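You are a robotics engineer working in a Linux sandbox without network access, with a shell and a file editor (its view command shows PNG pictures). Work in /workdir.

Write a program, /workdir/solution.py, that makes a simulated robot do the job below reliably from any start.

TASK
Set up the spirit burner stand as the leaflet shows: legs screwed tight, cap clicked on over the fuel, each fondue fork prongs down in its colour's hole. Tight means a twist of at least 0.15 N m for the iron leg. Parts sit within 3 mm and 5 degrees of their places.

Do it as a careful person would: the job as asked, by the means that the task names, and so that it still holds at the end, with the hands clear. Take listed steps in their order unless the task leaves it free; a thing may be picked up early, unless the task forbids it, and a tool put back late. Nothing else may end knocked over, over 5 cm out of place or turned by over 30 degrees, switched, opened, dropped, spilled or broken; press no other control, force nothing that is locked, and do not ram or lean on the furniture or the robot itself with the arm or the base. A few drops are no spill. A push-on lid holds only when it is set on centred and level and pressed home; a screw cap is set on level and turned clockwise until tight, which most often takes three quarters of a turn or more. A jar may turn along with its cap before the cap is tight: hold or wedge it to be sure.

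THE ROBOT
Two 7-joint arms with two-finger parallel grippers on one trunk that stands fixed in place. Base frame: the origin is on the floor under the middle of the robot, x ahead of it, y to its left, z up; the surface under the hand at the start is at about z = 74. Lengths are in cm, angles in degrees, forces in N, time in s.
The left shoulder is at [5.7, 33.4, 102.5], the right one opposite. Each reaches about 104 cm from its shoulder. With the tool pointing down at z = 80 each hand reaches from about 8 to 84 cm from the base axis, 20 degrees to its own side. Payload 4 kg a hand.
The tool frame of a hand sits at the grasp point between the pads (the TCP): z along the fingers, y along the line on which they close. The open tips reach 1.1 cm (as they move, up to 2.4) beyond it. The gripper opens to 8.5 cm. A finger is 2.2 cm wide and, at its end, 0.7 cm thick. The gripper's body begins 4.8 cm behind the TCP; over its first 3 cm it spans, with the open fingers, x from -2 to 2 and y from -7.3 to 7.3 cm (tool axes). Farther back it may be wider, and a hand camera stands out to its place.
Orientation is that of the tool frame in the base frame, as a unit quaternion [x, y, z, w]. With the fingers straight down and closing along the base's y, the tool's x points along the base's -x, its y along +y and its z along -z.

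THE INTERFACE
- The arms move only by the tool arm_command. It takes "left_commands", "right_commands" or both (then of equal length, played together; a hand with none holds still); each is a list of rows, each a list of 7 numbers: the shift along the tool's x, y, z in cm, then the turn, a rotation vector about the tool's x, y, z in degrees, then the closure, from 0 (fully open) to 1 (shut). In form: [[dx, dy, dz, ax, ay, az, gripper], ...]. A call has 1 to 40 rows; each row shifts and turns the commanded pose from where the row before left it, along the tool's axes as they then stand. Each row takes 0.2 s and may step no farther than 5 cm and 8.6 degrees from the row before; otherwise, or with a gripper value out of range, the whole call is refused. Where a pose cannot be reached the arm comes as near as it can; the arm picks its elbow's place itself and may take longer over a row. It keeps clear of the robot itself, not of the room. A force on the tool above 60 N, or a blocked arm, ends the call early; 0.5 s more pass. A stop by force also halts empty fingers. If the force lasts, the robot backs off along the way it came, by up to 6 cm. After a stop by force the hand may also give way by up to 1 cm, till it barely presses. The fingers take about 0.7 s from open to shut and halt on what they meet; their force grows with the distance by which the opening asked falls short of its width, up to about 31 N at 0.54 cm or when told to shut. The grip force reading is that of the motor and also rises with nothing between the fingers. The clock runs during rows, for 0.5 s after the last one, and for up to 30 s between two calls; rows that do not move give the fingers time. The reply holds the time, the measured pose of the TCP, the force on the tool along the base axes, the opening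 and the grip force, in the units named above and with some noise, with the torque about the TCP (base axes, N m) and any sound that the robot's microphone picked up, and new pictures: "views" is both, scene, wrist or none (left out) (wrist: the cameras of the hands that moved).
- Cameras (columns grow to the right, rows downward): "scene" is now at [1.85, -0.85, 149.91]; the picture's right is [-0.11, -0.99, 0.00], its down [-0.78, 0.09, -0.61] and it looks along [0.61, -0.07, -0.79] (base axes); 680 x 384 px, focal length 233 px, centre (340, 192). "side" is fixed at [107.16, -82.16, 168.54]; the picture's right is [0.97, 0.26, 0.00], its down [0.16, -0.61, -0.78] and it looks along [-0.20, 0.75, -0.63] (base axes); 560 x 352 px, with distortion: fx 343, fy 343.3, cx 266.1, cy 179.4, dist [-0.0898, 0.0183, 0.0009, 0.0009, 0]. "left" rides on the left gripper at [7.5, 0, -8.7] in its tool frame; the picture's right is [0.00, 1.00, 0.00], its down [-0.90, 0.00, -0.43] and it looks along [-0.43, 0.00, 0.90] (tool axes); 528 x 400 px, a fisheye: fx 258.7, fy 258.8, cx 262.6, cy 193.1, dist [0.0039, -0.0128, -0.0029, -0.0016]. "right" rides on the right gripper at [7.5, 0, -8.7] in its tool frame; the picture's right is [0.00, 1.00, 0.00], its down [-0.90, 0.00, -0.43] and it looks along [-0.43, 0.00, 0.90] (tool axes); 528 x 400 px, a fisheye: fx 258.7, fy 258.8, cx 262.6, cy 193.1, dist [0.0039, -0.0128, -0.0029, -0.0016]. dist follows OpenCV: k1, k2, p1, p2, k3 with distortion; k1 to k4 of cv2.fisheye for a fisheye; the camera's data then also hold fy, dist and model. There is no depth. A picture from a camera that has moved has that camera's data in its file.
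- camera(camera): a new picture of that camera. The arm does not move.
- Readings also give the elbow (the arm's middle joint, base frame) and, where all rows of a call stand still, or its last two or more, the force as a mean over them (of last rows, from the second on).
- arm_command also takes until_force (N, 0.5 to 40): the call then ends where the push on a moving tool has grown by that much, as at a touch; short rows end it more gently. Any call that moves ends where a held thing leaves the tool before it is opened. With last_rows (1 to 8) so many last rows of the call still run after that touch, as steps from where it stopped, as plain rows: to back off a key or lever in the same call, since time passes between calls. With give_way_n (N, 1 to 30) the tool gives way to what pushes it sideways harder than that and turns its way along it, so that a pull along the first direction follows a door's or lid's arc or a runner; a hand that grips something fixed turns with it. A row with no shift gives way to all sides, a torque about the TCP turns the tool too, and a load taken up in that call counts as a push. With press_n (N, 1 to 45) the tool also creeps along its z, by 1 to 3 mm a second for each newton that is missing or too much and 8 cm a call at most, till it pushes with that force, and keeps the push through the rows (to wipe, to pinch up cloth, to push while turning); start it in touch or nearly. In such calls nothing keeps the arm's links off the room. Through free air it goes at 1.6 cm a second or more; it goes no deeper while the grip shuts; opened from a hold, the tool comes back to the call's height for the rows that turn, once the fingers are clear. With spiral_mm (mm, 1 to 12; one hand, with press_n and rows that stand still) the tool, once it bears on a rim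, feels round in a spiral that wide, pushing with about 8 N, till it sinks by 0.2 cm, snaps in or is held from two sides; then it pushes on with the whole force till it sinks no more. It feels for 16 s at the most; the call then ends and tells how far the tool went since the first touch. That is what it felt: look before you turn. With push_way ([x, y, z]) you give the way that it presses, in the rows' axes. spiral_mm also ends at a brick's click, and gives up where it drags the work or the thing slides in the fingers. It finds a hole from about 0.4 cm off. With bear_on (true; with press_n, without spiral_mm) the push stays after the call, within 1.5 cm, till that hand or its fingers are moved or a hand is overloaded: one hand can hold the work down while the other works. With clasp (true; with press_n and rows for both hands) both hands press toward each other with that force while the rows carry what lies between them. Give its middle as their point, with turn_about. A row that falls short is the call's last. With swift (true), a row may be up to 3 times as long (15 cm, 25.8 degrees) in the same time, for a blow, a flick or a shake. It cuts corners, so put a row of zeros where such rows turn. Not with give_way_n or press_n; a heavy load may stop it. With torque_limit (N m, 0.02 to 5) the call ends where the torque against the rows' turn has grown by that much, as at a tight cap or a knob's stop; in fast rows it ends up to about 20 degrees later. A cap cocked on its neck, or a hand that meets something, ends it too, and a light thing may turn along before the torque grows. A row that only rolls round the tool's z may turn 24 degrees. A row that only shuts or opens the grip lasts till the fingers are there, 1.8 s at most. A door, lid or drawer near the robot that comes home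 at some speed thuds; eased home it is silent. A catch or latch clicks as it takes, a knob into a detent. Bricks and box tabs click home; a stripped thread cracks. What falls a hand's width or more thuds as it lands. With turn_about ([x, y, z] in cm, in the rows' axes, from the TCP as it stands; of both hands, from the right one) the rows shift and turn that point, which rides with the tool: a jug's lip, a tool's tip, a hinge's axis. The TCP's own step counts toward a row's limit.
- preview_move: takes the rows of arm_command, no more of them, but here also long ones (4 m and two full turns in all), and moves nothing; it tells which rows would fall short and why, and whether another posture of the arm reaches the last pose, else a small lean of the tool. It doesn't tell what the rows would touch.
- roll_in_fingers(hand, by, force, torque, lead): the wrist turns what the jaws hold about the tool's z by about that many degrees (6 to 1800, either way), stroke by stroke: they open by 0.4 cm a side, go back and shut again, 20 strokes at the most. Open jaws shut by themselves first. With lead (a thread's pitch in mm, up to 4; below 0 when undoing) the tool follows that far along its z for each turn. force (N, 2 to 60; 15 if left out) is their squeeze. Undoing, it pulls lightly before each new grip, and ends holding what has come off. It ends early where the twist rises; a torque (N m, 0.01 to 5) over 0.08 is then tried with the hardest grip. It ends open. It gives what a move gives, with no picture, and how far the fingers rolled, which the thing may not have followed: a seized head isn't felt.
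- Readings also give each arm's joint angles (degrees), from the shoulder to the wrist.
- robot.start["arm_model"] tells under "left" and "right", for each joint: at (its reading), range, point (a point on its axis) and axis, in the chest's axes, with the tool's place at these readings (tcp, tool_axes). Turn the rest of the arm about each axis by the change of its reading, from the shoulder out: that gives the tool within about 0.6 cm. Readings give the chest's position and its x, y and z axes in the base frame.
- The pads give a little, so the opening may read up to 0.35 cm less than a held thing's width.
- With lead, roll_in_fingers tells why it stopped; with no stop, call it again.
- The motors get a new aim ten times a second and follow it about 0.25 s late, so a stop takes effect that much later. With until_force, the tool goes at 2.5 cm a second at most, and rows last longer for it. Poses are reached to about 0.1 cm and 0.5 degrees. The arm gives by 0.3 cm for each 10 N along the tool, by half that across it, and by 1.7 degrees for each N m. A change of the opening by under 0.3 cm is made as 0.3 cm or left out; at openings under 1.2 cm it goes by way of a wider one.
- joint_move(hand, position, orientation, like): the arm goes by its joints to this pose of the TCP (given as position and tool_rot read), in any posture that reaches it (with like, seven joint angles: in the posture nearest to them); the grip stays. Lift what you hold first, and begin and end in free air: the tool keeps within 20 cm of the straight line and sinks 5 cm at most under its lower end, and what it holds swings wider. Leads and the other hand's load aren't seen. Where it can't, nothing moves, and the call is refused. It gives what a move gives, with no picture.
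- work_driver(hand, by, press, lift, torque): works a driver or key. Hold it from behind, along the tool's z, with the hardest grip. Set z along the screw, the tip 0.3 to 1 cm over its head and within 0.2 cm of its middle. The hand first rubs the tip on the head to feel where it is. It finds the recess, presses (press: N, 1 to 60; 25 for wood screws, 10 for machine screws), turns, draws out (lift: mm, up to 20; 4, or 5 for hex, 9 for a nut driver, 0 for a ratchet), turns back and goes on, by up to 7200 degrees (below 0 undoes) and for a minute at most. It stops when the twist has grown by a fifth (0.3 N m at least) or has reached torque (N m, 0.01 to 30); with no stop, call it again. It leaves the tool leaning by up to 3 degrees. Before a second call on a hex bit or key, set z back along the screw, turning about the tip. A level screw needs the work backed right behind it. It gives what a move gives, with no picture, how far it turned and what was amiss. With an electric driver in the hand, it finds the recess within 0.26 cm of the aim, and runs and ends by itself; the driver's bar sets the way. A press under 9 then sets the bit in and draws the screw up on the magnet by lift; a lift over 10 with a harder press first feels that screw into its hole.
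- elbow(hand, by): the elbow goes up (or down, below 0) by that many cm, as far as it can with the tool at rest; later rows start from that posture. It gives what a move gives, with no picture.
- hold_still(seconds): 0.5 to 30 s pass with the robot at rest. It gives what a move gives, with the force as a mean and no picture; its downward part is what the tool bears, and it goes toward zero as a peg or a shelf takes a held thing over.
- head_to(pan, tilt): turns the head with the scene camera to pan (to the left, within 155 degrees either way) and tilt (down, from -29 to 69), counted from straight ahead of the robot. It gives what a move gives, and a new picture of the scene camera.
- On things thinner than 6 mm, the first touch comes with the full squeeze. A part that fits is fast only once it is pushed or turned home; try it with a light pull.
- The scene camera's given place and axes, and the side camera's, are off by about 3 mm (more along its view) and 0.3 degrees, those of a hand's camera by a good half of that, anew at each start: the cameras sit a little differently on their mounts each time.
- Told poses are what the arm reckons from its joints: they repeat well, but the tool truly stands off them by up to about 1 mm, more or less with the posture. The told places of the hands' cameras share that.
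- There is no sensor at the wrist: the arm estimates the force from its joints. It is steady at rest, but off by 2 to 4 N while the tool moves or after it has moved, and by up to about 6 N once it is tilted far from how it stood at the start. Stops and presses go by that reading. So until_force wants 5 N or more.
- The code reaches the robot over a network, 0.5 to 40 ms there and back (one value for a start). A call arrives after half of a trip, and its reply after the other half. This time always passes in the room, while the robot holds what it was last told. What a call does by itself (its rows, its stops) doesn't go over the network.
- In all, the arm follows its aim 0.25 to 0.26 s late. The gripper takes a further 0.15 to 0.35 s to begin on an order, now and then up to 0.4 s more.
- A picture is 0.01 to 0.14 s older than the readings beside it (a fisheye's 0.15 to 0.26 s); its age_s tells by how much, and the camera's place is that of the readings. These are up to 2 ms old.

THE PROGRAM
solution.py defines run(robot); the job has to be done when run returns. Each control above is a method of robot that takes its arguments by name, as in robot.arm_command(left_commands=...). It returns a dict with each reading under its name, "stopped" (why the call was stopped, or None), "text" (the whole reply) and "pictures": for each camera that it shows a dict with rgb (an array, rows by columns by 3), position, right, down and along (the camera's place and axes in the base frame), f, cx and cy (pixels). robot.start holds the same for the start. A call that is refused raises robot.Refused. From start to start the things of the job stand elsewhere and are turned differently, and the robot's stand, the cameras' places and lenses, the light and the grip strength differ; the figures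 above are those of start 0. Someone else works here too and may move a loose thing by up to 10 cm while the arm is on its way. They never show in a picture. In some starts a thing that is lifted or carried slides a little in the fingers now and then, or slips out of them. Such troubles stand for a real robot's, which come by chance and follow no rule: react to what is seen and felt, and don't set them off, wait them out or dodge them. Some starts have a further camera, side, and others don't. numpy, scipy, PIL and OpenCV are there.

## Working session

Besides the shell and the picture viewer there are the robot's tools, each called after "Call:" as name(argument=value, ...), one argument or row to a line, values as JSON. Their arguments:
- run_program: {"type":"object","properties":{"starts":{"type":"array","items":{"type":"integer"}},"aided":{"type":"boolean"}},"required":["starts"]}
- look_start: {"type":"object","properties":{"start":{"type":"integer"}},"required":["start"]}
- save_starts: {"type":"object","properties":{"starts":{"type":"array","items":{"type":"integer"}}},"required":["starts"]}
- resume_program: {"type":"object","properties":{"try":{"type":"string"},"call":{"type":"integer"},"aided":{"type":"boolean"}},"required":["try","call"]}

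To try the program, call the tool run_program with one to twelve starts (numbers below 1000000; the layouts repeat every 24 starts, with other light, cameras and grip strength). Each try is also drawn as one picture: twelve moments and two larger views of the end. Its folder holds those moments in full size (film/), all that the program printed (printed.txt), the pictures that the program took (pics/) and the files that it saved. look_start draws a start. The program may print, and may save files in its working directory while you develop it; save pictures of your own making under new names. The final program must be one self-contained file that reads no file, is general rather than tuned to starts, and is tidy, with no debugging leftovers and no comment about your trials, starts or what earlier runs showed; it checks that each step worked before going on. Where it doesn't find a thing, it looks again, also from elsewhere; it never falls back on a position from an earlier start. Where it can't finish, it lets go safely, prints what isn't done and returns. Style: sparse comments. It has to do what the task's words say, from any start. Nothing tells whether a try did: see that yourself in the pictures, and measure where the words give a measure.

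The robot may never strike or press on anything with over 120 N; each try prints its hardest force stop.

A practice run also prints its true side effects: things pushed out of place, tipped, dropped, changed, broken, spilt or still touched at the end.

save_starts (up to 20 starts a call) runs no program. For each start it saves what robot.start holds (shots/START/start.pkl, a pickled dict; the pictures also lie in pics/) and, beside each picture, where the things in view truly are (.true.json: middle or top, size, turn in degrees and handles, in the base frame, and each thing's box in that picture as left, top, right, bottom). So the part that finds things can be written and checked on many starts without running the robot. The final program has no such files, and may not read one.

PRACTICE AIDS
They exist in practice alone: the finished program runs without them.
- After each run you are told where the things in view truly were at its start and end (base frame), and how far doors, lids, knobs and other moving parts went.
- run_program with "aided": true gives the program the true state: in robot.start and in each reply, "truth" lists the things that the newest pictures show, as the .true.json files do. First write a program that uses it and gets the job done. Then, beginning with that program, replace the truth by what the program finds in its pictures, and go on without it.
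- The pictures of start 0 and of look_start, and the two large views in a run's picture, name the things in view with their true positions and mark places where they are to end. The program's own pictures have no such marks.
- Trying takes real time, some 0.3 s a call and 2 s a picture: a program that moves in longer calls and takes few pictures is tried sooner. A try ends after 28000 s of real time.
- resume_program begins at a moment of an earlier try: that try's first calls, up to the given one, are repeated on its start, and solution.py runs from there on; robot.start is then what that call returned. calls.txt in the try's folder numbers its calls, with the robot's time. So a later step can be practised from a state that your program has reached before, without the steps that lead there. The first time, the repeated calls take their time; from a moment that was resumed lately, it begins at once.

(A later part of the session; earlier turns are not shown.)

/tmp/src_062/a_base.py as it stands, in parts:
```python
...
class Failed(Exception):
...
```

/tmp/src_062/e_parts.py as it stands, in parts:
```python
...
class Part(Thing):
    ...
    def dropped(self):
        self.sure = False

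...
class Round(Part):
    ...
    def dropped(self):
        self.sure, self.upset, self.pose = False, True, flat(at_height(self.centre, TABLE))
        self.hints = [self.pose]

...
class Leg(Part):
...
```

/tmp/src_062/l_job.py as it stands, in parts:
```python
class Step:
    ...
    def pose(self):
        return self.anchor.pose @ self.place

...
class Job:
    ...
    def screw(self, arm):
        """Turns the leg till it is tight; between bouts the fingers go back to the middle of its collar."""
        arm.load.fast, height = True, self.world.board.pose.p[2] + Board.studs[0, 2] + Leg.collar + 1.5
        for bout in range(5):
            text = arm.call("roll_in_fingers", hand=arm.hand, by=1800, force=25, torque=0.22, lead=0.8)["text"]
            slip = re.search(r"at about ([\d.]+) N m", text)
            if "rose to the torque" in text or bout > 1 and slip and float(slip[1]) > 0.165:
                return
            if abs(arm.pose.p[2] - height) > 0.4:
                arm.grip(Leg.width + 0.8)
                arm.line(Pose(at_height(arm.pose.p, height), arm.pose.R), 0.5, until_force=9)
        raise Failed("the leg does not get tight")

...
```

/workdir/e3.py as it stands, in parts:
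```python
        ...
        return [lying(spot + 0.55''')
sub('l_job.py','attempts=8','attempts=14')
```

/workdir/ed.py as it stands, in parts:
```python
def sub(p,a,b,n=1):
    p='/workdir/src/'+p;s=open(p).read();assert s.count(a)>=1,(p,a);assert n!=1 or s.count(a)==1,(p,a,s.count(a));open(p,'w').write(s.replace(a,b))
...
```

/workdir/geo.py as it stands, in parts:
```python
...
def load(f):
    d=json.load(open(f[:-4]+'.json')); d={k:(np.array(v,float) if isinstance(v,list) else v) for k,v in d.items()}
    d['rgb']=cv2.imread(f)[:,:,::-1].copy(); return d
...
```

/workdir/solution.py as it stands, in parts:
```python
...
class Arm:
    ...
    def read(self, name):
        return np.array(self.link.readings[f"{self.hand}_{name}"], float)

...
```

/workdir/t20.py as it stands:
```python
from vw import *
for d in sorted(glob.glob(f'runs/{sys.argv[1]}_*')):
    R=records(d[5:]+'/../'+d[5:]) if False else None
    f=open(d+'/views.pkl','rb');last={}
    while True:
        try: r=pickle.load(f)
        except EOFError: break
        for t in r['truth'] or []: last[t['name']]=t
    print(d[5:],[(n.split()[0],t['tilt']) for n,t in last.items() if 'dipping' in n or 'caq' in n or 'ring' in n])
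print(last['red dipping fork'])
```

Call:
run_program(
  starts=[1128,1129,1130,1131,1132,1133,1134,1135,1136,1137,1138,1139],
  aided=true,
)

```text
start 1128: the program ran to its end; ended at 1624 s after 882 calls; force stops 0; side effects: none; picture: runs/063_start1128/film.png
truly, at the start (base frame, cm): fondue board middle [65.8, 8.7, 77.5], turned -96.0 degrees; burner cup middle [77.0, -15.5, 75.2], turned -16.0 degrees; fuel tin middle [90.0, -22.5, 75.4], turned 110.0 degrees; pot ring middle [46.1, 37.5, 74.7], turned -126.0 degrees; small caquelon middle [80.3, 46.0, 77.4], turned -80.0 degrees; red dipping fork middle [58.4, -13.8, 76.1], turned -99.0 degrees; yellow dipping fork middle [57.7, -17.9, 76.1], turned -99.0 degrees; green dipping fork middle [57.0, -22.1, 76.1], turned -99.0 degrees; blue dipping fork middle [56.4, -26.2, 76.1], turned -99.0 degrees; iron leg middle [39.8, 18.7, 75.3], turned 48.0 degrees; iron leg middle [51.1, 5.3, 75.3], turned -99.0 degrees; iron leg middle [83.4, 14.3, 75.3], turned 69.0 degrees; burner cap middle [71.7, -33.8, 75.1], turned 92.0 degrees; fork rest middle [55.4, -19.7, 75.0], turned -99.0 degrees
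truly, at the end (base frame, cm): fondue board middle [64.3, 10.0, 77.5], turned -94.0 degrees; burner cup middle [64.7, 13.8, 77.2], turned 10.0 degrees; fuel tin middle [64.7, 13.9, 77.8], turned 140.0 degrees; pot ring middle [64.7, 13.7, 85.3], turned -95.0 degrees; small caquelon middle [62.1, 16.4, 88.9], turned 135.0 degrees; red dipping fork middle [58.1, 0.0, 87.0], turned 115.0 degrees; yellow dipping fork middle [61.2, -1.2, 87.0], turned -19.0 degrees; green dipping fork middle [65.5, -1.2, 87.0], turned -4.0 degrees; blue dipping fork middle [69.5, -1.6, 87.0], turned -4.0 degrees; iron leg middle [61.9, 19.5, 80.7], turned 78.0 degrees; iron leg middle [71.0, 13.2, 80.7], turned -131.0 degrees; iron leg middle [61.0, 8.5, 80.7], turned 124.0 degrees; burner cap middle [64.7, 13.8, 78.5], turned 69.0 degrees
end 1624 s, cpu 46 s, calls 882

start 1129: the program ran to its end; ended at 1772 s after 1004 calls; force stops 0; side effects: none; picture: runs/063_start1129/film.png
truly, at the start (base frame, cm): fondue board middle [58.1, -3.5, 77.5], turned -175.0 degrees; burner cup middle [50.7, 19.5, 75.2], turned 121.0 degrees; fuel tin middle [51.6, 28.1, 75.4], turned -75.0 degrees; pot ring middle [71.3, -48.2, 74.7], turned 60.0 degrees; small caquelon middle [40.2, -45.2, 77.4], turned -90.0 degrees; red dipping fork middle [68.8, 16.6, 76.1], turned 88.0 degrees; yellow dipping fork middle [68.9, 20.8, 76.1], turned 88.0 degrees; green dipping fork middle [69.1, 25.0, 76.1], turned 88.0 degrees; blue dipping fork middle [69.3, 29.2, 76.1], turned 88.0 degrees; iron leg middle [80.1, -8.3, 75.3], turned -12.0 degrees; iron leg middle [73.1, -30.0, 75.3], turned -171.0 degrees; iron leg middle [54.1, -51.4, 75.3], turned -11.0 degrees; burner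 cap middle [39.9, 30.8, 75.1], turned 67.0 degrees; leaflet middle [31.1, -9.5, 87.3], turned 90.0 degrees
truly, at the end (base frame, cm): fondue board middle [57.8, -2.5, 77.5], turned -173.0 degrees; burner cup middle [61.5, -2.0, 77.2], turned 111.0 degrees; fuel tin middle [61.6, -2.0, 77.8], turned -81.0 degrees; pot ring middle [61.5, -2.0, 85.3], turned 67.0 degrees; small caquelon middle [63.4, 0.9, 88.9], turned 57.0 degrees; red dipping fork middle [46.1, 1.7, 87.0], turned -24.0 degrees; yellow dipping fork middle [47.3, -1.4, 87.0], turned 127.0 degrees; green dipping fork middle [47.8, -5.4, 87.0], turned 127.0 degrees; blue dipping fork middle [48.3, -9.3, 87.0], turned 127.0 degrees; iron leg middle [55.6, 0.5, 80.7], turned -74.0 degrees; iron leg middle [66.6, 1.8, 80.7], turned -93.0 degrees; iron leg middle [62.2, -8.4, 80.7], turned -63.0 degrees; burner cap middle [61.5, -2.0, 78.5], turned 55.0 degrees
end 1772 s, cpu 82 s, calls 1004

start 1130: the program ran to its end; ended at 1642 s after 880 calls; force stops 0; side effects: none; picture: runs/063_start1130/film.png
truly, at the start (base frame, cm): fondue board middle [63.4, -2.4, 77.5], turned 91.0 degrees; burner cup middle [47.5, 2.5, 75.2], turned 8.0 degrees; fuel tin middle [44.1, 24.4, 75.4], turned -71.0 degrees; pot ring middle [76.3, -35.3, 74.7], turned 75.0 degrees; small caquelon middle [50.1, -42.6, 77.4], turned 84.0 degrees; red dipping fork middle [68.5, 18.2, 76.1], turned 73.0 degrees; yellow dipping fork middle [69.7, 22.2, 76.1], turned 73.0 degrees; green dipping fork middle [70.9, 26.2, 76.1], turned 73.0 degrees; blue dipping fork middle [72.2, 30.2, 76.1], turned 73.0 degrees; iron leg middle [78.1, -2.0, 75.3], turned -111.0 degrees; iron leg middle [82.0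, -17.3, 75.3], turned -144.0 degrees; iron leg middle [69.1, -21.6, 75.3], turned 144.0 degrees; burner cap middle [57.2, 41.7, 75.1], turned -89.0 degrees; leaflet middle [32.6, -3.0, 87.3], turned 90.0 degrees; fork rest middle [72.2, 23.6, 75.0], turned 73.0 degrees
truly, at the end (base frame, cm): fondue board middle [63.4, -2.5, 77.5], turned 91.0 degrees; burner cup middle [63.5, -6.2, 77.2], turned 24.0 degrees; fuel tin middle [63.4, -6.2, 77.8], turned -102.0 degrees; pot ring middle [63.4, -6.3, 85.3], turned 91.0 degrees; small caquelon middle [66.3, -8.6, 88.9], turned -39.0 degrees; red dipping fork middle [69.4, 7.8, 87.0], turned 17.0 degrees; yellow dipping fork middle [65.8, 8.6, 87.0], turned 120.0 degrees; green dipping fork middle [61.7, 8.6, 87.0], turned 120.0 degrees; blue dipping fork middle [57.7, 8.5, 87.0], turned 120.0 degrees; iron leg middle [66.5, -0.6, 80.7], turned -98.0 degrees; iron leg middle [57.0, -6.3, 80.7], turned -56.0 degrees; iron leg middle [66.7, -11.7, 80.7], turned -117.0 degrees; burner cap middle [63.5, -6.2, 78.5], turned -117.0 degrees
end 1642 s, cpu 59 s, calls 880

start 1131: the program ran to its end; ended at 1442 s after 776 calls; force stops 0; side effects: none; picture: runs/063_start1131/film.png
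truly, at the start (base frame, cm): fondue board middle [56.3, 2.9, 77.5], turned 8.0 degrees; burner cup middle [78.4, -37.2, 75.2], turned 92.0 degrees; fuel tin middle [79.6, -16.5, 75.4], turned 102.0 degrees; pot ring middle [58.3, 41.0, 74.7], turned -94.0 degrees; small caquelon middle [81.6, 40.7, 77.4], turned -45.0 degrees; red dipping fork middle [53.4, -14.6, 76.1], turned -81.0 degrees; yellow dipping fork middle [54.0, -18.8, 76.1], turned -81.0 degrees; green dipping fork middle [54.7, -22.9, 76.1], turned -81.0 degrees; blue dipping fork middle [55.4, -27.1, 76.1], turned -81.0 degrees; iron leg middle [45.1, 19.1, 75.3], turned 104.0 degrees; iron leg middle [38.7, 22.7, 75.3], turned -70.0 degrees; iron leg middle [57.3, 21.3, 75.3], turned 48.0 degrees; burner cap middle [58.7, -43.9, 75.1], turned -179.0 degrees; fork rest middle [52.4, -21.2, 75.0], turned -81.0 degrees
truly, at the end (base frame, cm): fondue board middle [56.3, 2.9, 77.5], turned 8.0 degrees; burner cup middle [52.6, 2.5, 77.2], turned 179.0 degrees; fuel tin middle [52.6, 2.5, 77.8], turned -173.0 degrees; pot ring middle [52.5, 2.4, 85.3], turned -112.0 degrees; small caquelon middle [50.8, -0.6, 88.9], turned -123.0 degrees; red dipping fork middle [68.3, -1.3, 87.0], turned 128.0 degrees; yellow dipping fork middle [67.5, 1.9, 87.0], turned 37.0 degrees; green dipping fork middle [67.0, 5.8, 87.0], turned 38.0 degrees; blue dipping fork middle [66.7, 10.2, 87.0], turned 83.0 degrees; iron leg middle [47.5, -1.5, 80.7], turned 172.0 degrees; iron leg middle [58.5, 0.0, 80.7], turned 57.0 degrees; iron leg middle [51.7, 8.8, 80.7], turned 87.0 degrees; burner cap middle [52.6, 2.5, 78.5], turned -122.0 degrees
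end 1442 s, cpu 41 s, calls 776

start 1132: the program ran to its end; ended at 1412 s after 771 calls; force stops 0; side effects: none; picture: runs/063_start1132/film.png
truly, at the start (base frame, cm): fondue board middle [59.6, 3.6, 77.5], turned 99.0 degrees; burner cup middle [55.0, -43.0, 75.2], turned -16.0 degrees; fuel tin middle [76.5, -41.8, 75.4], turned -121.0 degrees; pot ring middle [42.6, 35.4, 74.7], turned -13.0 degrees; small caquelon middle [75.9, 34.2, 77.4], turned -88.0 degrees; red dipping fork middle [61.9, -17.4, 76.1], turned -83.0 degrees; yellow dipping fork middle [62.4, -21.6, 76.1], turned -83.0 degrees; green dipping fork middle [62.9, -25.8, 76.1], turned -83.0 degrees; blue dipping fork middle [63.4, -29.9, 76.1], turned -83.0 degrees; iron leg middle [31.8, 8.0, 75.3], turned 48.0 degrees; iron leg middle [57.6, 35.7, 75.3], turned -67.0 degrees; iron leg middle [76.9, 13.4, 75.3], turned 9.0 degrees; burner cap middle [82.4, -27.8, 75.1], turned 145.0 degrees; fork rest middle [60.6, -23.9, 75.0], turned -83.0 degrees
truly, at the end (base frame, cm): fondue board middle [59.6, 3.6, 77.5], turned 99.0 degrees; burner cup middle [60.2, -0.1, 77.2], turned 23.0 degrees; fuel tin middle [60.2, 0.0, 77.8], turned -85.0 degrees; pot ring middle [60.3, -0.1, 85.3], turned 99.0 degrees; small caquelon middle [63.4, -2.0, 88.9], turned -31.0 degrees; red dipping fork middle [64.4, 15.5, 87.0], turned 128.0 degrees; yellow dipping fork middle [60.4, 14.8, 87.0], turned 128.0 degrees; green dipping fork middle [56.5, 14.3, 87.0], turned 129.0 degrees; blue dipping fork middle [52.3, 13.5, 87.0], turned 144.0 degrees; iron leg middle [53.9, -1.1, 80.7], turned -135.0 degrees; iron leg middle [64.2, -5.1, 80.7], turned 59.0 degrees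; iron leg middle [62.5, 5.8, 80.7], turned 134.0 degrees; burner cap middle [60.2, -0.1, 78.5], turned -147.0 degrees
end 1412 s, cpu 40 s, calls 771

start 1133: the program ran to its end; ended at 1987 s after 1179 calls; force stops 0; side effects: none; picture: runs/063_start1133/film.png
truly, at the start (base frame, cm): fondue board middle [70.9, -5.9, 77.5], turned -89.0 degrees; burner cup middle [66.7, 36.8, 75.2], turned -133.0 degrees; fuel tin middle [79.5, 28.2, 75.4], turned -79.0 degrees; pot ring middle [78.7, -38.4, 74.7], turned -8.0 degrees; small caquelon middle [43.7, -42.2, 77.4], turned -139.0 degrees; red dipping fork middle [60.7, 13.1, 76.1], turned 92.0 degrees; yellow dipping fork middle [60.5, 17.3, 76.1], turned 92.0 degrees; green dipping fork middle [60.4, 21.5, 76.1], turned 92.0 degrees; blue dipping fork middle [60.2, 25.7, 76.1], turned 92.0 degrees; iron leg middle [85.9, 10.8, 75.3], turned 60.0 degrees; iron leg middle [52.5, 1.5, 75.3], turned 107.0 degrees; iron leg middle [54.0, -13.4, 75.3], turned -127.0 degrees; burner cap middle [52.7, 35.0, 75.1], turned -125.0 degrees; leaflet middle [36.1, -4.5, 87.3], turned 90.0 degrees; fork rest middle [62.4, 19.4, 75.0], turned 92.0 degrees
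truly, at the end (base frame, cm): fondue board middle [60.9, -7.5, 77.5], turned -87.0 degrees; burner cup middle [60.7, -3.7, 77.2], turned -164.0 degrees; fuel tin middle [60.8, -3.8, 77.8], turned -130.0 degrees; pot ring middle [60.7, -3.7, 85.3], turned 33.0 degrees; small caquelon middle [57.9, -1.4, 88.9], turned 143.0 degrees; red dipping fork middle [56.0, -18.8, 87.0], turned 64.0 degrees; yellow dipping fork middle [59.2, -19.0, 87.0], turned -13.0 degrees; green dipping fork middle [63.9, -18.6, 87.0], turned 33.0 degrees; blue dipping fork middle [67.4, -18.7, 87.0], turned 3.0 degrees; iron leg middle [57.8, -9.4, 80.7], turned 50.0 degrees; iron leg middle [67.1, -3.4, 80.7], turned -55.0 degrees; iron leg middle [57.2, 1.6, 80.7], turned -36.0 degrees; burner cap middle [60.7, -3.7, 78.5], turned -160.0 degrees
120 s: the leg 1 has moved
737 s: the leg 2 has slid too far to be screwed in
1679 s: the left arm finds no free way
end 1987 s, cpu 90 s, calls 1179

start 1134: the program ran to its end; ended at 1839 s after 1082 calls; force stops 0; side effects: none; picture: runs/063_start1134/film.png
truly, at the start (base frame, cm): fondue board middle [69.5, -4.2, 77.5], turned 90.0 degrees; burner cup middle [52.5, -1.7, 75.2], turned -62.0 degrees; fuel tin middle [74.5, 36.6, 75.4], turned -50.0 degrees; pot ring middle [86.1, -39.8, 74.7], turned -18.0 degrees; small caquelon middle [47.9, -48.2, 77.4], turned -46.0 degrees; red dipping fork middle [65.3, 15.1, 76.1], turned 98.0 degrees; yellow dipping fork middle [64.7, 19.3, 76.1], turned 98.0 degrees; green dipping fork middle [64.1, 23.5, 76.1], turned 98.0 degrees; blue dipping fork middle [63.5, 27.6, 76.1], turned 98.0 degrees; iron leg middle [68.2, -24.0, 75.3], turned -55.0 degrees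; iron leg middle [51.5, -13.0, 75.3], turned -127.0 degrees; iron leg middle [88.6, -13.3, 75.3], turned 115.0 degrees; burner cap middle [46.5, 30.6, 75.1], turned 141.0 degrees; leaflet middle [36.1, -4.5, 87.3], turned 90.0 degrees; fork rest middle [66.4, 21.7, 75.0], turned 98.0 degrees
truly, at the end (base frame, cm): fondue board middle [65.9, -9.6, 77.5], turned 84.0 degrees; burner cup middle [65.5, -13.3, 77.2], turned -80.0 degrees; fuel tin middle [65.5, -13.2, 77.8], turned -114.0 degrees; pot ring middle [65.6, -13.4, 85.3], turned 84.0 degrees; small caquelon middle [68.1, -15.9, 88.9], turned -46.0 degrees; red dipping fork middle [73.2, -0.3, 87.0], turned 8.0 degrees; yellow dipping fork middle [69.4, 0.3, 87.0], turned 114.0 degrees; green dipping fork middle [65.7, 1.6, 87.0], turned 114.0 degrees; blue dipping fork middle [61.6, 2.0, 87.0], turned 113.0 degrees; iron leg middle [69.3, -8.1, 80.7], turned -79.0 degrees; iron leg middle [59.2, -12.6, 80.7], turned -110.0 degrees; iron leg middle [68.1, -19.2, 80.7], turned 61.0 degrees; burner cap middle [65.5, -13.3, 78.5], turned 53.0 degrees
402 s: the leg 1 has slid too far to be screwed in
451 s: the leg 1 slipped out of the fingers
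1130 s: the pot ring has moved
end 1839 s, cpu 58 s, calls 1082

start 1135: the program ran to its end; ended at 1794 s after 1050 calls; force stops 0; side effects: none; picture: runs/063_start1135/film.png
truly, at the start (base frame, cm): fondue board middle [81.9, -9.1, 77.5], turned -12.0 degrees; burner cup middle [52.9, 8.9, 75.2], turned -4.0 degrees; fuel tin middle [46.2, 12.6, 75.4], turned -13.0 degrees; pot ring middle [66.2, -48.0, 74.7], turned -4.0 degrees; small caquelon middle [47.9, -47.5, 77.4], turned 95.0 degrees; red dipping fork middle [68.9, 8.5, 76.1], turned 83.0 degrees; yellow dipping fork middle [69.4, 12.6, 76.1], turned 83.0 degrees; green dipping fork middle [69.9, 16.8, 76.1], turned 83.0 degrees; blue dipping fork middle [70.5, 21.0, 76.1], turned 83.0 degrees; iron leg middle [58.3, -10.3, 75.3], turned 113.0 degrees; iron leg middle [54.7, -22.5, 75.3], turned 38.0 degrees; iron leg middle [68.3, -32.5, 75.3], turned 13.0 degrees; burner cap middle [50.3, 21.8, 75.1], turned -122.0 degrees; leaflet middle [35.0, -13.4, 87.3], turned 86.0 degrees; fork rest middle [71.6, 14.5, 75.0], turned 83.0 degrees
truly, at the end (base frame, cm): fondue board middle [69.1, -8.9, 77.5], turned -10.0 degrees; burner cup middle [65.5, -8.2, 77.2], turned -28.0 degrees; fuel tin middle [65.5, -8.1, 77.8], turned -34.0 degrees; pot ring middle [65.4, -8.2, 85.3], turned -10.0 degrees; small caquelon middle [62.6, -10.5, 88.9], turned -141.0 degrees; red dipping fork middle [79.2, -17.0, 87.0], turned 64.0 degrees; yellow dipping fork middle [79.6, -13.4, 87.0], turned 19.0 degrees; green dipping fork middle [80.6, -8.9, 87.0], turned 80.0 degrees; blue dipping fork middle [81.4, -5.2, 87.0], turned 65.0 degrees; iron leg middle [70.3, -12.4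, 80.7], turned 29.0 degrees; iron leg middle [66.6, -1.9, 80.7], turned -67.0 degrees; iron leg middle [59.4, -10.4, 80.7], turned -60.0 degrees; burner cap middle [65.5, -8.2, 78.5], turned -147.0 degrees
end 1794 s, cpu 55 s, calls 1050

start 1136: the program ran to its end; ended at 1726 s after 965 calls; force stops 0; side effects: none; picture: runs/063_start1136/film.png
truly, at the start (base frame, cm): fondue board middle [49.3, 4.6, 77.5], turned -2.0 degrees; burner cup middle [72.5, 7.6, 75.2], turned -149.0 degrees; fuel tin middle [75.3, -11.8, 75.4], turned 151.0 degrees; pot ring middle [48.9, 36.0, 74.7], turned 78.0 degrees; small caquelon middle [79.9, 48.9, 77.4], turned 63.0 degrees; red dipping fork middle [55.7, -15.1, 76.1], turned -83.0 degrees; yellow dipping fork middle [56.2, -19.3, 76.1], turned -83.0 degrees; green dipping fork middle [56.7, -23.4, 76.1], turned -83.0 degrees; blue dipping fork middle [57.2, -27.6, 76.1], turned -83.0 degrees; iron leg middle [73.6, 25.6, 75.3], turned 108.0 degrees; iron leg middle [39.7, 20.4, 75.3], turned 154.0 degrees; iron leg middle [74.1, 15.9, 75.3], turned -7.0 degrees; burner cap middle [78.1, -31.2, 75.1], turned -49.0 degrees; fork rest middle [54.5, -21.6, 75.0], turned -83.0 degrees
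truly, at the end (base frame, cm): fondue board middle [49.4, 4.7, 77.5], turned -2.0 degrees; burner cup middle [45.6, 4.7, 77.2], turned -177.0 degrees; fuel tin middle [45.5, 4.7, 77.8], turned -106.0 degrees; pot ring middle [45.7, 4.7, 85.3], turned 118.0 degrees; small caquelon middle [43.3, 2.1, 88.9], turned -132.0 degrees; red dipping fork middle [59.7, -1.2, 87.0], turned 118.0 degrees; yellow dipping fork middle [59.4, 2.0, 87.0], turned -35.0 degrees; green dipping fork middle [60.7, 5.9, 87.0], turned 118.0 degrees; blue dipping fork middle [60.7, 9.9, 87.0], turned 27.0 degrees; iron leg middle [40.0, 1.8, 80.7], turned 62.0 degrees; iron leg middle [45.8, 11.2, 80.7], turned 166.0 degrees; iron leg middle [51.1, 1.4, 80.7], turned 54.0 degrees; burner cap middle [45.6, 4.7, 78.5], turned 72.0 degrees
1297 s: the green fork slipped out of the fingers
1411 s: the green fork does not go into its place
end 1726 s, cpu 46 s, calls 965

start 1137: the program ran to its end; ended at 1959 s after 1119 calls; force stops 0; side effects: none; picture: runs/063_start1137/film.png
truly, at the start (base frame, cm): fondue board middle [59.8, -1.0, 77.5], turned 19.0 degrees; burner cup middle [48.2, 22.4, 75.2], turned -25.0 degrees; fuel tin middle [34.2, 25.0, 75.4], turned -77.0 degrees; pot ring middle [74.5, -37.3, 74.7], turned 173.0 degrees; small caquelon middle [47.4, -41.5, 77.4], turned 92.0 degrees; red dipping fork middle [67.4, 18.1, 76.1], turned 87.0 degrees; yellow dipping fork middle [67.6, 22.3, 76.1], turned 87.0 degrees; green dipping fork middle [67.9, 26.5, 76.1], turned 87.0 degrees; blue dipping fork middle [68.1, 30.7, 76.1], turned 87.0 degrees; iron leg middle [84.4, 0.0, 75.3], turned 58.0 degrees; iron leg middle [62.4, -33.8, 75.3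], turned 97.0 degrees; iron leg middle [63.2, -19.6, 75.3], turned 159.0 degrees; burner cap middle [58.1, 38.5, 75.1], turned -177.0 degrees; leaflet middle [31.6, -5.8, 87.3], turned 91.0 degrees; fork rest middle [69.8, 24.3, 75.0], turned 87.0 degrees
truly, at the end (base frame, cm): fondue board middle [59.8, -1.1, 77.5], turned 20.0 degrees; burner cup middle [56.2, -2.4, 77.2], turned -33.0 degrees; fuel tin middle [56.2, -2.3, 77.8], turned -101.0 degrees; pot ring middle [56.2, -2.4, 85.3], turned 140.0 degrees; small caquelon middle [55.0, -5.7, 88.9], turned -110.0 degrees; red dipping fork middle [72.5, -3.3, 87.0], turned 79.0 degrees; yellow dipping fork middle [71.3, 0.6, 87.0], turned 95.0 degrees; green dipping fork middle [70.0, 4.3, 87.0], turned 80.0 degrees; blue dipping fork middle [68.4, 8.2, 87.0], turned 95.0 degrees; iron leg middle [62.6, -3.5, 80.7], turned -25.0 degrees; iron leg middle [54.1, 3.7, 80.7], turned 17.0 degrees; iron leg middle [52.1, -7.2, 80.7], turned 172.0 degrees; burner cap middle [56.2, -2.4, 78.5], turned 142.0 degrees
433 s: the leg does not get tight
end 1959 s, cpu 76 s, calls 1119

start 1138: the program ran to its end; ended at 1732 s after 919 calls; force stops 0; side effects: none; picture: runs/063_start1138/film.png
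truly, at the start (base frame, cm): fondue board middle [50.3, 3.5, 77.5], turned -115.0 degrees; burner cup middle [71.7, -27.7, 75.2], turned 24.0 degrees; fuel tin middle [79.3, -23.2, 75.4], turned -153.0 degrees; pot ring middle [57.6, 47.6, 74.7], turned -6.0 degrees; small caquelon middle [80.9, 42.5, 77.4], turned 85.0 degrees; red dipping fork middle [54.0, -17.5, 76.1], turned -85.0 degrees; yellow dipping fork middle [54.4, -21.7, 76.1], turned -85.0 degrees; green dipping fork middle [54.8, -25.8, 76.1], turned -85.0 degrees; blue dipping fork middle [55.2, -30.0, 76.1], turned -85.0 degrees; iron leg middle [72.7, 5.6, 75.3], turned 52.0 degrees; iron leg middle [52.0, 34.0, 75.3], turned 179.0 degrees; iron leg middle [71.9, 21.2, 75.3], turned -99.0 degrees; burner cap middle [62.2, -42.3, 75.1], turned -132.0 degrees; fork rest middle [52.6, -23.9, 75.0], turned -85.0 degrees
truly, at the end (base frame, cm): fondue board middle [50.3, 3.4, 77.5], turned -115.0 degrees; burner cup middle [52.0, 6.9, 77.2], turned 58.0 degrees; fuel tin middle [51.9, 7.0, 77.8], turned -81.0 degrees; pot ring middle [51.9, 6.8, 85.3], turned 5.0 degrees; small caquelon middle [50.3, 10.0, 88.9], turned 114.0 degrees; red dipping fork middle [40.7, -3.3, 87.0], turned 125.0 degrees; yellow dipping fork middle [44.3, -4.9, 87.0], turned 140.0 degrees; green dipping fork middle [46.9, -7.6, 87.0], turned -56.0 degrees; blue dipping fork middle [50.7, -9.3, 87.0], turned -41.0 degrees; iron leg middle [51.4, 13.2, 80.7], turned -69.0 degrees; iron leg middle [57.7, 4.1, 80.7], turned -174.0 degrees; iron leg middle [46.6, 3.2, 80.7], turned -33.0 degrees; burner cap middle [52.0, 6.9, 78.5], turned -84.0 degrees
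359 s: the leg 1 slipped out of the fingers
648 s: the leg 2 slipped out of the fingers
697 s: the leg 2 slipped out of the fingers
end 1732 s, cpu 50 s, calls 919

start 1139: the program ran to its end; ended at 1471 s after 815 calls; force stops 0; side effects: none; picture: runs/063_start1139/film.png
truly, at the start (base frame, cm): fondue board middle [52.0, 9.5, 77.5], turned 162.0 degrees; burner cup middle [84.1, -13.0, 75.2], turned -133.0 degrees; fuel tin middle [49.1, -28.7, 75.4], turned -110.0 degrees; pot ring middle [47.5, 41.4, 74.7], turned -53.0 degrees; small caquelon middle [80.3, 59.3, 77.4], turned 114.0 degrees; red dipping fork middle [66.2, -7.6, 76.1], turned -90.0 degrees; yellow dipping fork middle [66.1, -11.8, 76.1], turned -90.0 degrees; green dipping fork middle [66.1, -16.0, 76.1], turned -90.0 degrees; blue dipping fork middle [66.1, -20.2, 76.1], turned -90.0 degrees; iron leg middle [66.3, 40.7, 75.3], turned 81.0 degrees; iron leg middle [76.4, 24.2, 75.3], turned -157.0 degrees; iron leg middle [82.8, 40.9, 75.3], turned 155.0 degrees; burner cap middle [68.0, -33.1, 75.1], turned -137.0 degrees; fork rest middle [64.1, -13.8, 75.0], turned -90.0 degrees
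truly, at the end (base frame, cm): fondue board middle [52.1, 9.5, 77.5], turned 162.0 degrees; burner cup middle [55.7, 8.4, 77.2], turned -137.0 degrees; fuel tin middle [55.7, 8.4, 77.8], turned -83.0 degrees; pot ring middle [55.7, 8.4, 85.3], turned 42.0 degrees; small caquelon middle [58.7, 10.2, 88.9], turned 31.0 degrees; red dipping fork middle [44.1, 19.0, 87.0], turned 132.0 degrees; yellow dipping fork middle [42.9, 15.1, 87.0], turned 133.0 degrees; green dipping fork middle [41.7, 11.3, 87.0], turned 133.0 degrees; blue dipping fork middle [40.4, 7.3, 87.0], turned 132.0 degrees; iron leg middle [61.9, 9.8, 80.7], turned 81.0 degrees; iron leg middle [51.3, 13.1, 80.7], turned 79.0 degrees; iron leg middle [53.7, 2.3, 80.7], turned 73.0 degrees; burner cap middle [55.7, 8.4, 78.5], turned -95.0 degrees
end 1471 s, cpu 46 s, calls 815
```

```bash
cd /workdir && python t20.py 063 | head -12; grep -n "roll\|!!\|LOWERED leg\|DONE leg" runs/063_start1137/log.txt | head -30 | cut -c1-420; echo; grep -n "slipped" -A200 runs/063_start1136/log.txt | grep "LOWERED\|!!\|grasp\|LANDED\|DONE" | cut -c1-160 | head -30
```

```text
063_start1128 [('pot', 0), ('small', 0), ('red', 3), ('yellow', 3), ('green', 1), ('blue', 1)]
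063_start1129 [('pot', 0), ('small', 0), ('red', 3), ('yellow', 3), ('green', 2), ('blue', 3)]
063_start1130 [('pot', 0), ('small', 0), ('red', 3), ('yellow', 3), ('green', 2), ('blue', 3)]
063_start1131 [('pot', 0), ('small', 0), ('red', 3), ('yellow', 2), ('green', 3), ('blue', 3)]
063_start1132 [('pot', 0), ('small', 0), ('red', 3), ('yellow', 2), ('green', 3), ('blue', 1)]
063_start1133 [('pot', 0), ('small', 0), ('red', 3), ('yellow', 4), ('green', 4), ('blue', 4)]
063_start1134 [('pot', 0), ('small', 0), ('red', 4), ('yellow', 4), ('green', 3), ('blue', 2)]
063_start1135 [('pot', 0), ('small', 0), ('red', 2), ('yellow', 4), ('green', 2), ('blue', 3)]
063_start1136 [('pot', 0), ('small', 0), ('red', 3), ('yellow', 4), ('green', 4), ('blue', 3)]
063_start1137 [('pot', 0), ('small', 0), ('red', 3), ('yellow', 4), ('green', 4), ('blue', 2)]
063_start1138 [('pot', 0), ('small', 0), ('red', 3), ('yellow', 3), ('green', 4), ('blue', 2)]
063_start1139 [('pot', 0), ('small', 0), ('red', 3), ('yellow', 3), ('green', 3), ('blue', 1)]
79:[332s c231]   LOWERED leg 1 -0.04 off [ 0.01 -0.03] F [-2.2  1.8  1.6]
92:[371s c267]   LOWERED leg 1 0.94 off [-0.03  0.  ] F [-0.3  0.3  1.3]
99:[398s c280]   LOWERED leg 1 0.65 off [-0.11  0.05] F [-1.5  0.3 -6.3]
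100:[422s c281]   stopped roll_in_fingers the grip shut on nothing
101:[422s c281]   roll [54.42, 3.54, 84.27] ['fingers rolled: 220.0', 'strokes: 2', 'stopped: the grip shut on nothing']
102:[427s c284]   stopped roll_in_fingers the jaws are shut, and hold nothing
103:[427s c284]   roll [54.44, 3.56, 83.41] ['fingers rolled: 0.0', 'strokes: 0', 'stopped: the jaws are shut, and hold nothing']
104:[429s c285]   stopped roll_in_fingers the jaws are shut, and hold nothing
105:[429s c285]   roll [54.44, 3.56, 83.41] ['fingers rolled: 0.0', 'strokes: 0', 'stopped: the jaws are shut, and hold nothing']
106:[431s c286]   stopped roll_in_fingers the jaws are shut, and hold nothing
107:[431s c286]   roll [54.44, 3.56, 83.41] ['fingers rolled: 0.0', 'strokes: 0', 'stopped: the jaws are shut, and hold nothing']
108:[433s c287]   stopped roll_in_fingers the jaws are shut, and hold nothing
109:[433s c287]   roll [54.44, 3.56, 83.41] ['fingers rolled: 0.0', 'strokes: 0', 'stopped: the jaws are shut, and hold nothing']
110:[433s c287] !! 433 s: the leg does not get tight
121:[491s c328]   LOWERED leg 1 0.35 off [0.02 0.03] F [ 0.   0.4 -2.2]
132:[540s c364]   LOWERED leg 1 0.48 off [0.01 0.03] F [-1.5 -1.5  0.4]
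145:[576s c400]   LOWERED leg 1 0.63 off [-0.01  0.03] F [ 0.2 -0.7  0.7]
146:[638s c401]   roll [54.15, 3.7, 83.37] ['fingers rolled: 780.0', 'strokes: 5']
147:[704s c402]   stopped roll_in_fingers the twist at the wrist rose to the torque asked for
148:[704s c402]   roll [54.13, 3.74, 83.24] ['fingers rolled: 630.0', 'strokes: 6', 'stopped: the twist at the wrist rose to the torque asked for']
150:[708s c406] DONE leg 1 [0.  6.4 2. ] -150.0 lean 0.0
161:[771s c442]   LOWERED leg 2 -0.06 off [ 0.04 -0.06] F [-1.4  1.   0.5]
176:[812s c481]   LOWERED leg 2 0.86 off [ 0.06 -0.01] F [-2.7  0.6 -0.7]
179:[887s c483]   roll [52.09, -7.15, 83.67] ['fingers rolled: 1010.0', 'strokes: 6']
180:[940s c484]   stopped roll_in_fingers the twist at the wrist rose to the torque asked for
181:[940s c484]   roll [52.09, -7.14, 83.71] ['fingers rolled: 438.0', 'strokes: 5', 'stopped: the twist at the wrist rose to the torque asked for']
183:[944s c488] DONE leg 2 [-5.54 -3.2   2.  ] -30.0 lean 0.0
193:[995s c523]   LOWERED leg 3 0.22 off [0.01 0.  ] F [-1.   0.7  0.1]
209:[1045s c562]   LOWERED leg 3 0.16 off [-0.01  0.  ] F [-2.9 -2.2 -0.8]
222:[1085s c600]   LOWERED leg 3 0.86 off [0.01 0.  ] F [-0.8  2.1  0.5]

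269:[1297s c675] !! 1297 s: the green fork slipped out of the fingers
270-[1316s c683]   LANDED [('green dipping fork', [61.3, -18.1, 76.2], 96)]
274-[1322s c687] grasp green fork left cost 4.9 tilt 45 to [60.12  6.39 76.05]
278-[1354s c706]   grasped 1.08
292-[1377s c725]   LOWERED green fork 4.87 off [-0.09 -0.03] F [-0.7 -1.2  2.6]
309-[1388s c737]   LOWERED green fork 4.86 off [0.01 0.  ] F [-1.  -1.5  1.9]
326-[1399s c749]   LOWERED green fork 4.67 off [-0.03 -0.07] F [-1.2  0.1  4. ]
343-[1410s c761]   LOWERED green fork 4.65 off [0.03 0.03] F [-2.4  1.   2.6]
344-[1411s c762] !! 1411 s: the green fork does not go into its place
354-[1436s c779]   LOWERED green fork 0.02 off [-0.14  0.02] F [-1.2 -0.9  2.8]
358-[1450s c789] grasp green fork left cost 5.4 tilt 40 to [60.16  6.36 76.05]
362-[1477s c806]   grasped 1.08
371-[1511s c826]   LOWERED green fork -0.04 off [-0.04 -0.06] F [ 0.6 -2.   2.2]
373-[1524s c837] DONE green fork [14.26  2.09  2.07] -60.0 lean 5.1
374-[1524s c837] grasp green fork left cost 3.5 tilt 40 to [59.88  6.52 76.07]
375-[1539s c847]   grasped 1.08
376-[1545s c853]   LOWERED green fork -0.03 off [ 0.05 -0.04] F [-1.7 -2.1  2.2]
378-[1559s c864] DONE green fork [14.48  2.14  2.06] -60.1 lean 3.6
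381-[1574s c869] grasp blue fork left cost 4.5 tilt 45 to [60.25 10.41 76.05]
385-[1604s c887]   grasped 1.08
394-[1634s c907]   LOWERED blue fork -0.03 off [ 0.06 -0.09] F [-3.2 -0.7  3.4]
396-[1646s c917] DONE blue fork [14.49  5.92  2.06] -60.1 lean 2.4
398-[1660s c921] DONE caquelon [ 0.05 -0.11 11.32] -129.5 lean 0.0
400-[1660s c921] DONE red fork [14.44 -6.15  2.06] 30.0 lean 4.8
402-[1666s c925] DONE red fork [14.42 -6.18  2.07] 29.9 lean 4.7
403-[1666s c925] grasp red fork left cost 5.0 tilt 23 to [59.71 -1.93 76.07]
404-[1684s c935]   grasped 1.12
405-[1690s c941]   LOWERED red fork -0.08 off [ 0.05 -0.06] F [ 0.4 -1.1  2.6]
407-[1704s c951] DONE red fork [14.76 -5.97  2.06] 30.1 lean 3.0
409-[1707s c954] DONE yellow fork [14.92 -2.08  2.07] -119.8 lean 4.7
```

```bash
cd /workdir && python - <<'E'
from ed import *
sub('l_job.py','''                return
            if abs(arm.pose.p[2] - height) > 0.4:''','''                return
            if arm.opening < Leg.width / 4:
                arm.load.part.dropped()
                raise Failed("the leg has come off its stud")
            if abs(arm.pose.p[2] - height) > 0.4:''')
E
grep -n "281\|282\|283" runs/063_start1137/calls.txt | head; python - <<'E'
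from vw import *
import glob
print(sorted(glob.glob('/workdir/runs/063_start1137/*')))
E
sed -n 95,120p runs/063_start1137/log.txt | cut -c1-200
```

```text
199:199 281.3 s arm_command
281:281 422.0 s roll_in_fingers
282:282 423.5 s arm_command
283:283 424.4 s arm_command
655:655 1281.0 s hold_still
656:656 1281.1 s camera
657:657 1283.6 s arm_command
['/workdir/runs/063_start1137/calls.txt', '/workdir/runs/063_start1137/film', '/workdir/runs/063_start1137/film.png', '/workdir/runs/063_start1137/log.txt', '/workdir/runs/063_start1137/pics', '/workdir/runs/063_start1137/printed.txt', '/workdir/runs/063_start1137/solution.py', '/workdir/runs/063_start1137/views.pkl']
[390s c271]     fit leg 1 hand 0.91/96 [0.01 0.09 0.28] 1.4deg
[390s c271]     fit board aim 0.92/260 [-0.    0.04 -0.  ] 0.1deg
[393s c274]     fit leg 1 hand 0.94/96 [ 0.01 -0.   -0.  ] 0.1deg
[393s c274]     fit board aim 0.89/497 [-0.01 -0.01 -0.  ] 0.1deg
[398s c280]   LOWERED leg 1 0.65 off [-0.11  0.05] F [-1.5  0.3 -6.3]
[422s c281]   stopped roll_in_fingers the grip shut on nothing
[422s c281]   roll [54.42, 3.54, 84.27] ['fingers rolled: 220.0', 'strokes: 2', 'stopped: the grip shut on nothing']
[427s c284]   stopped roll_in_fingers the jaws are shut, and hold nothing
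[427s c284]   roll [54.44, 3.56, 83.41] ['fingers rolled: 0.0', 'strokes: 0', 'stopped: the jaws are shut, and hold nothing']
[429s c285]   stopped roll_in_fingers the jaws are shut, and hold nothing
[429s c285]   roll [54.44, 3.56, 83.41] ['fingers rolled: 0.0', 'strokes: 0', 'stopped: the jaws are shut, and hold nothing']
[431s c286]   stopped roll_in_fingers the jaws are shut, and hold nothing
[431s c286]   roll [54.44, 3.56, 83.41] ['fingers rolled: 0.0', 'strokes: 0', 'stopped: the jaws are shut, and hold nothing']
[433s c287]   stopped roll_in_fingers the jaws are shut, and hold nothing
[433s c287]   roll [54.44, 3.56, 83.41] ['fingers rolled: 0.0', 'strokes: 0', 'stopped: the jaws are shut, and hold nothing']
[433s c287] !! 433 s: the leg does not get tight
[446s c294] leaflet 0.55 [41.55 -5.06] 1
[446s c294] survey unsure: [('leg 1', [54.0, 4.0])] missing: []
[457s c299]   locate leg 1 True 0.95/135 at [54.59  8.79 76.1 ] by [ 0.55  4.92 -5.25] 136.8deg
[457s c299] grasp leg 1 left cost 9.0 tilt 13 to [47.67  9.5  75.25]
[466s c303]   locate leg 1 True 0.97/142 at [54.56  8.79 76.29] by [-0.03 -0.    0.19] 0.9deg
[470s c306]   locate leg 1 True 0.95/113 at [54.58  8.77 76.29] by [ 0.01 -0.02  0.  ] 0.2deg
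[473s c309]   locate leg 1 True 0.83/88 at [54.56  8.76 76.26] by [-0.02 -0.01 -0.03] 0.2deg
[477s c314]   grasped 1.15
[480s c317]     fit leg 1 hand 1.00/42 [-0.01  0.01  0.05] 0.0deg
[484s c322]     fit leg 1 hand 1.00/33 [ 0.   -0.    0.02] 0.0deg
```

```bash
cd /workdir && cat src/*.py > solution.py && python -c "import ast;ast.parse(open('solution.py').read())" && awk 'length>120' solution.py; wc -l solution.py; tail -8 solution.py; grep -n "open(\|pickle\|truth\|import " solution.py; cp -r src /tmp/src_064; python -m pyflakes solution.py 2>&1 | head; rm -rf runs/04* runs/050* runs/051*
```

```text
2689 solution.py
            handler.lower(plan.arm, step.pose, 0.1)
            self.prop(plan.arm)
            handler.let_go(plan.arm)
            self.verify(step)


def run(robot):
    Job(robot).run()
2:import copy
3:import itertools
4:import re
6:import cv2
7:import numpy as np
8:from scipy import ndimage
9:from scipy.sparse.csgraph import dijkstra
10:from scipy.spatial.transform import Rotation
python3.13: No module named pyflakes
```

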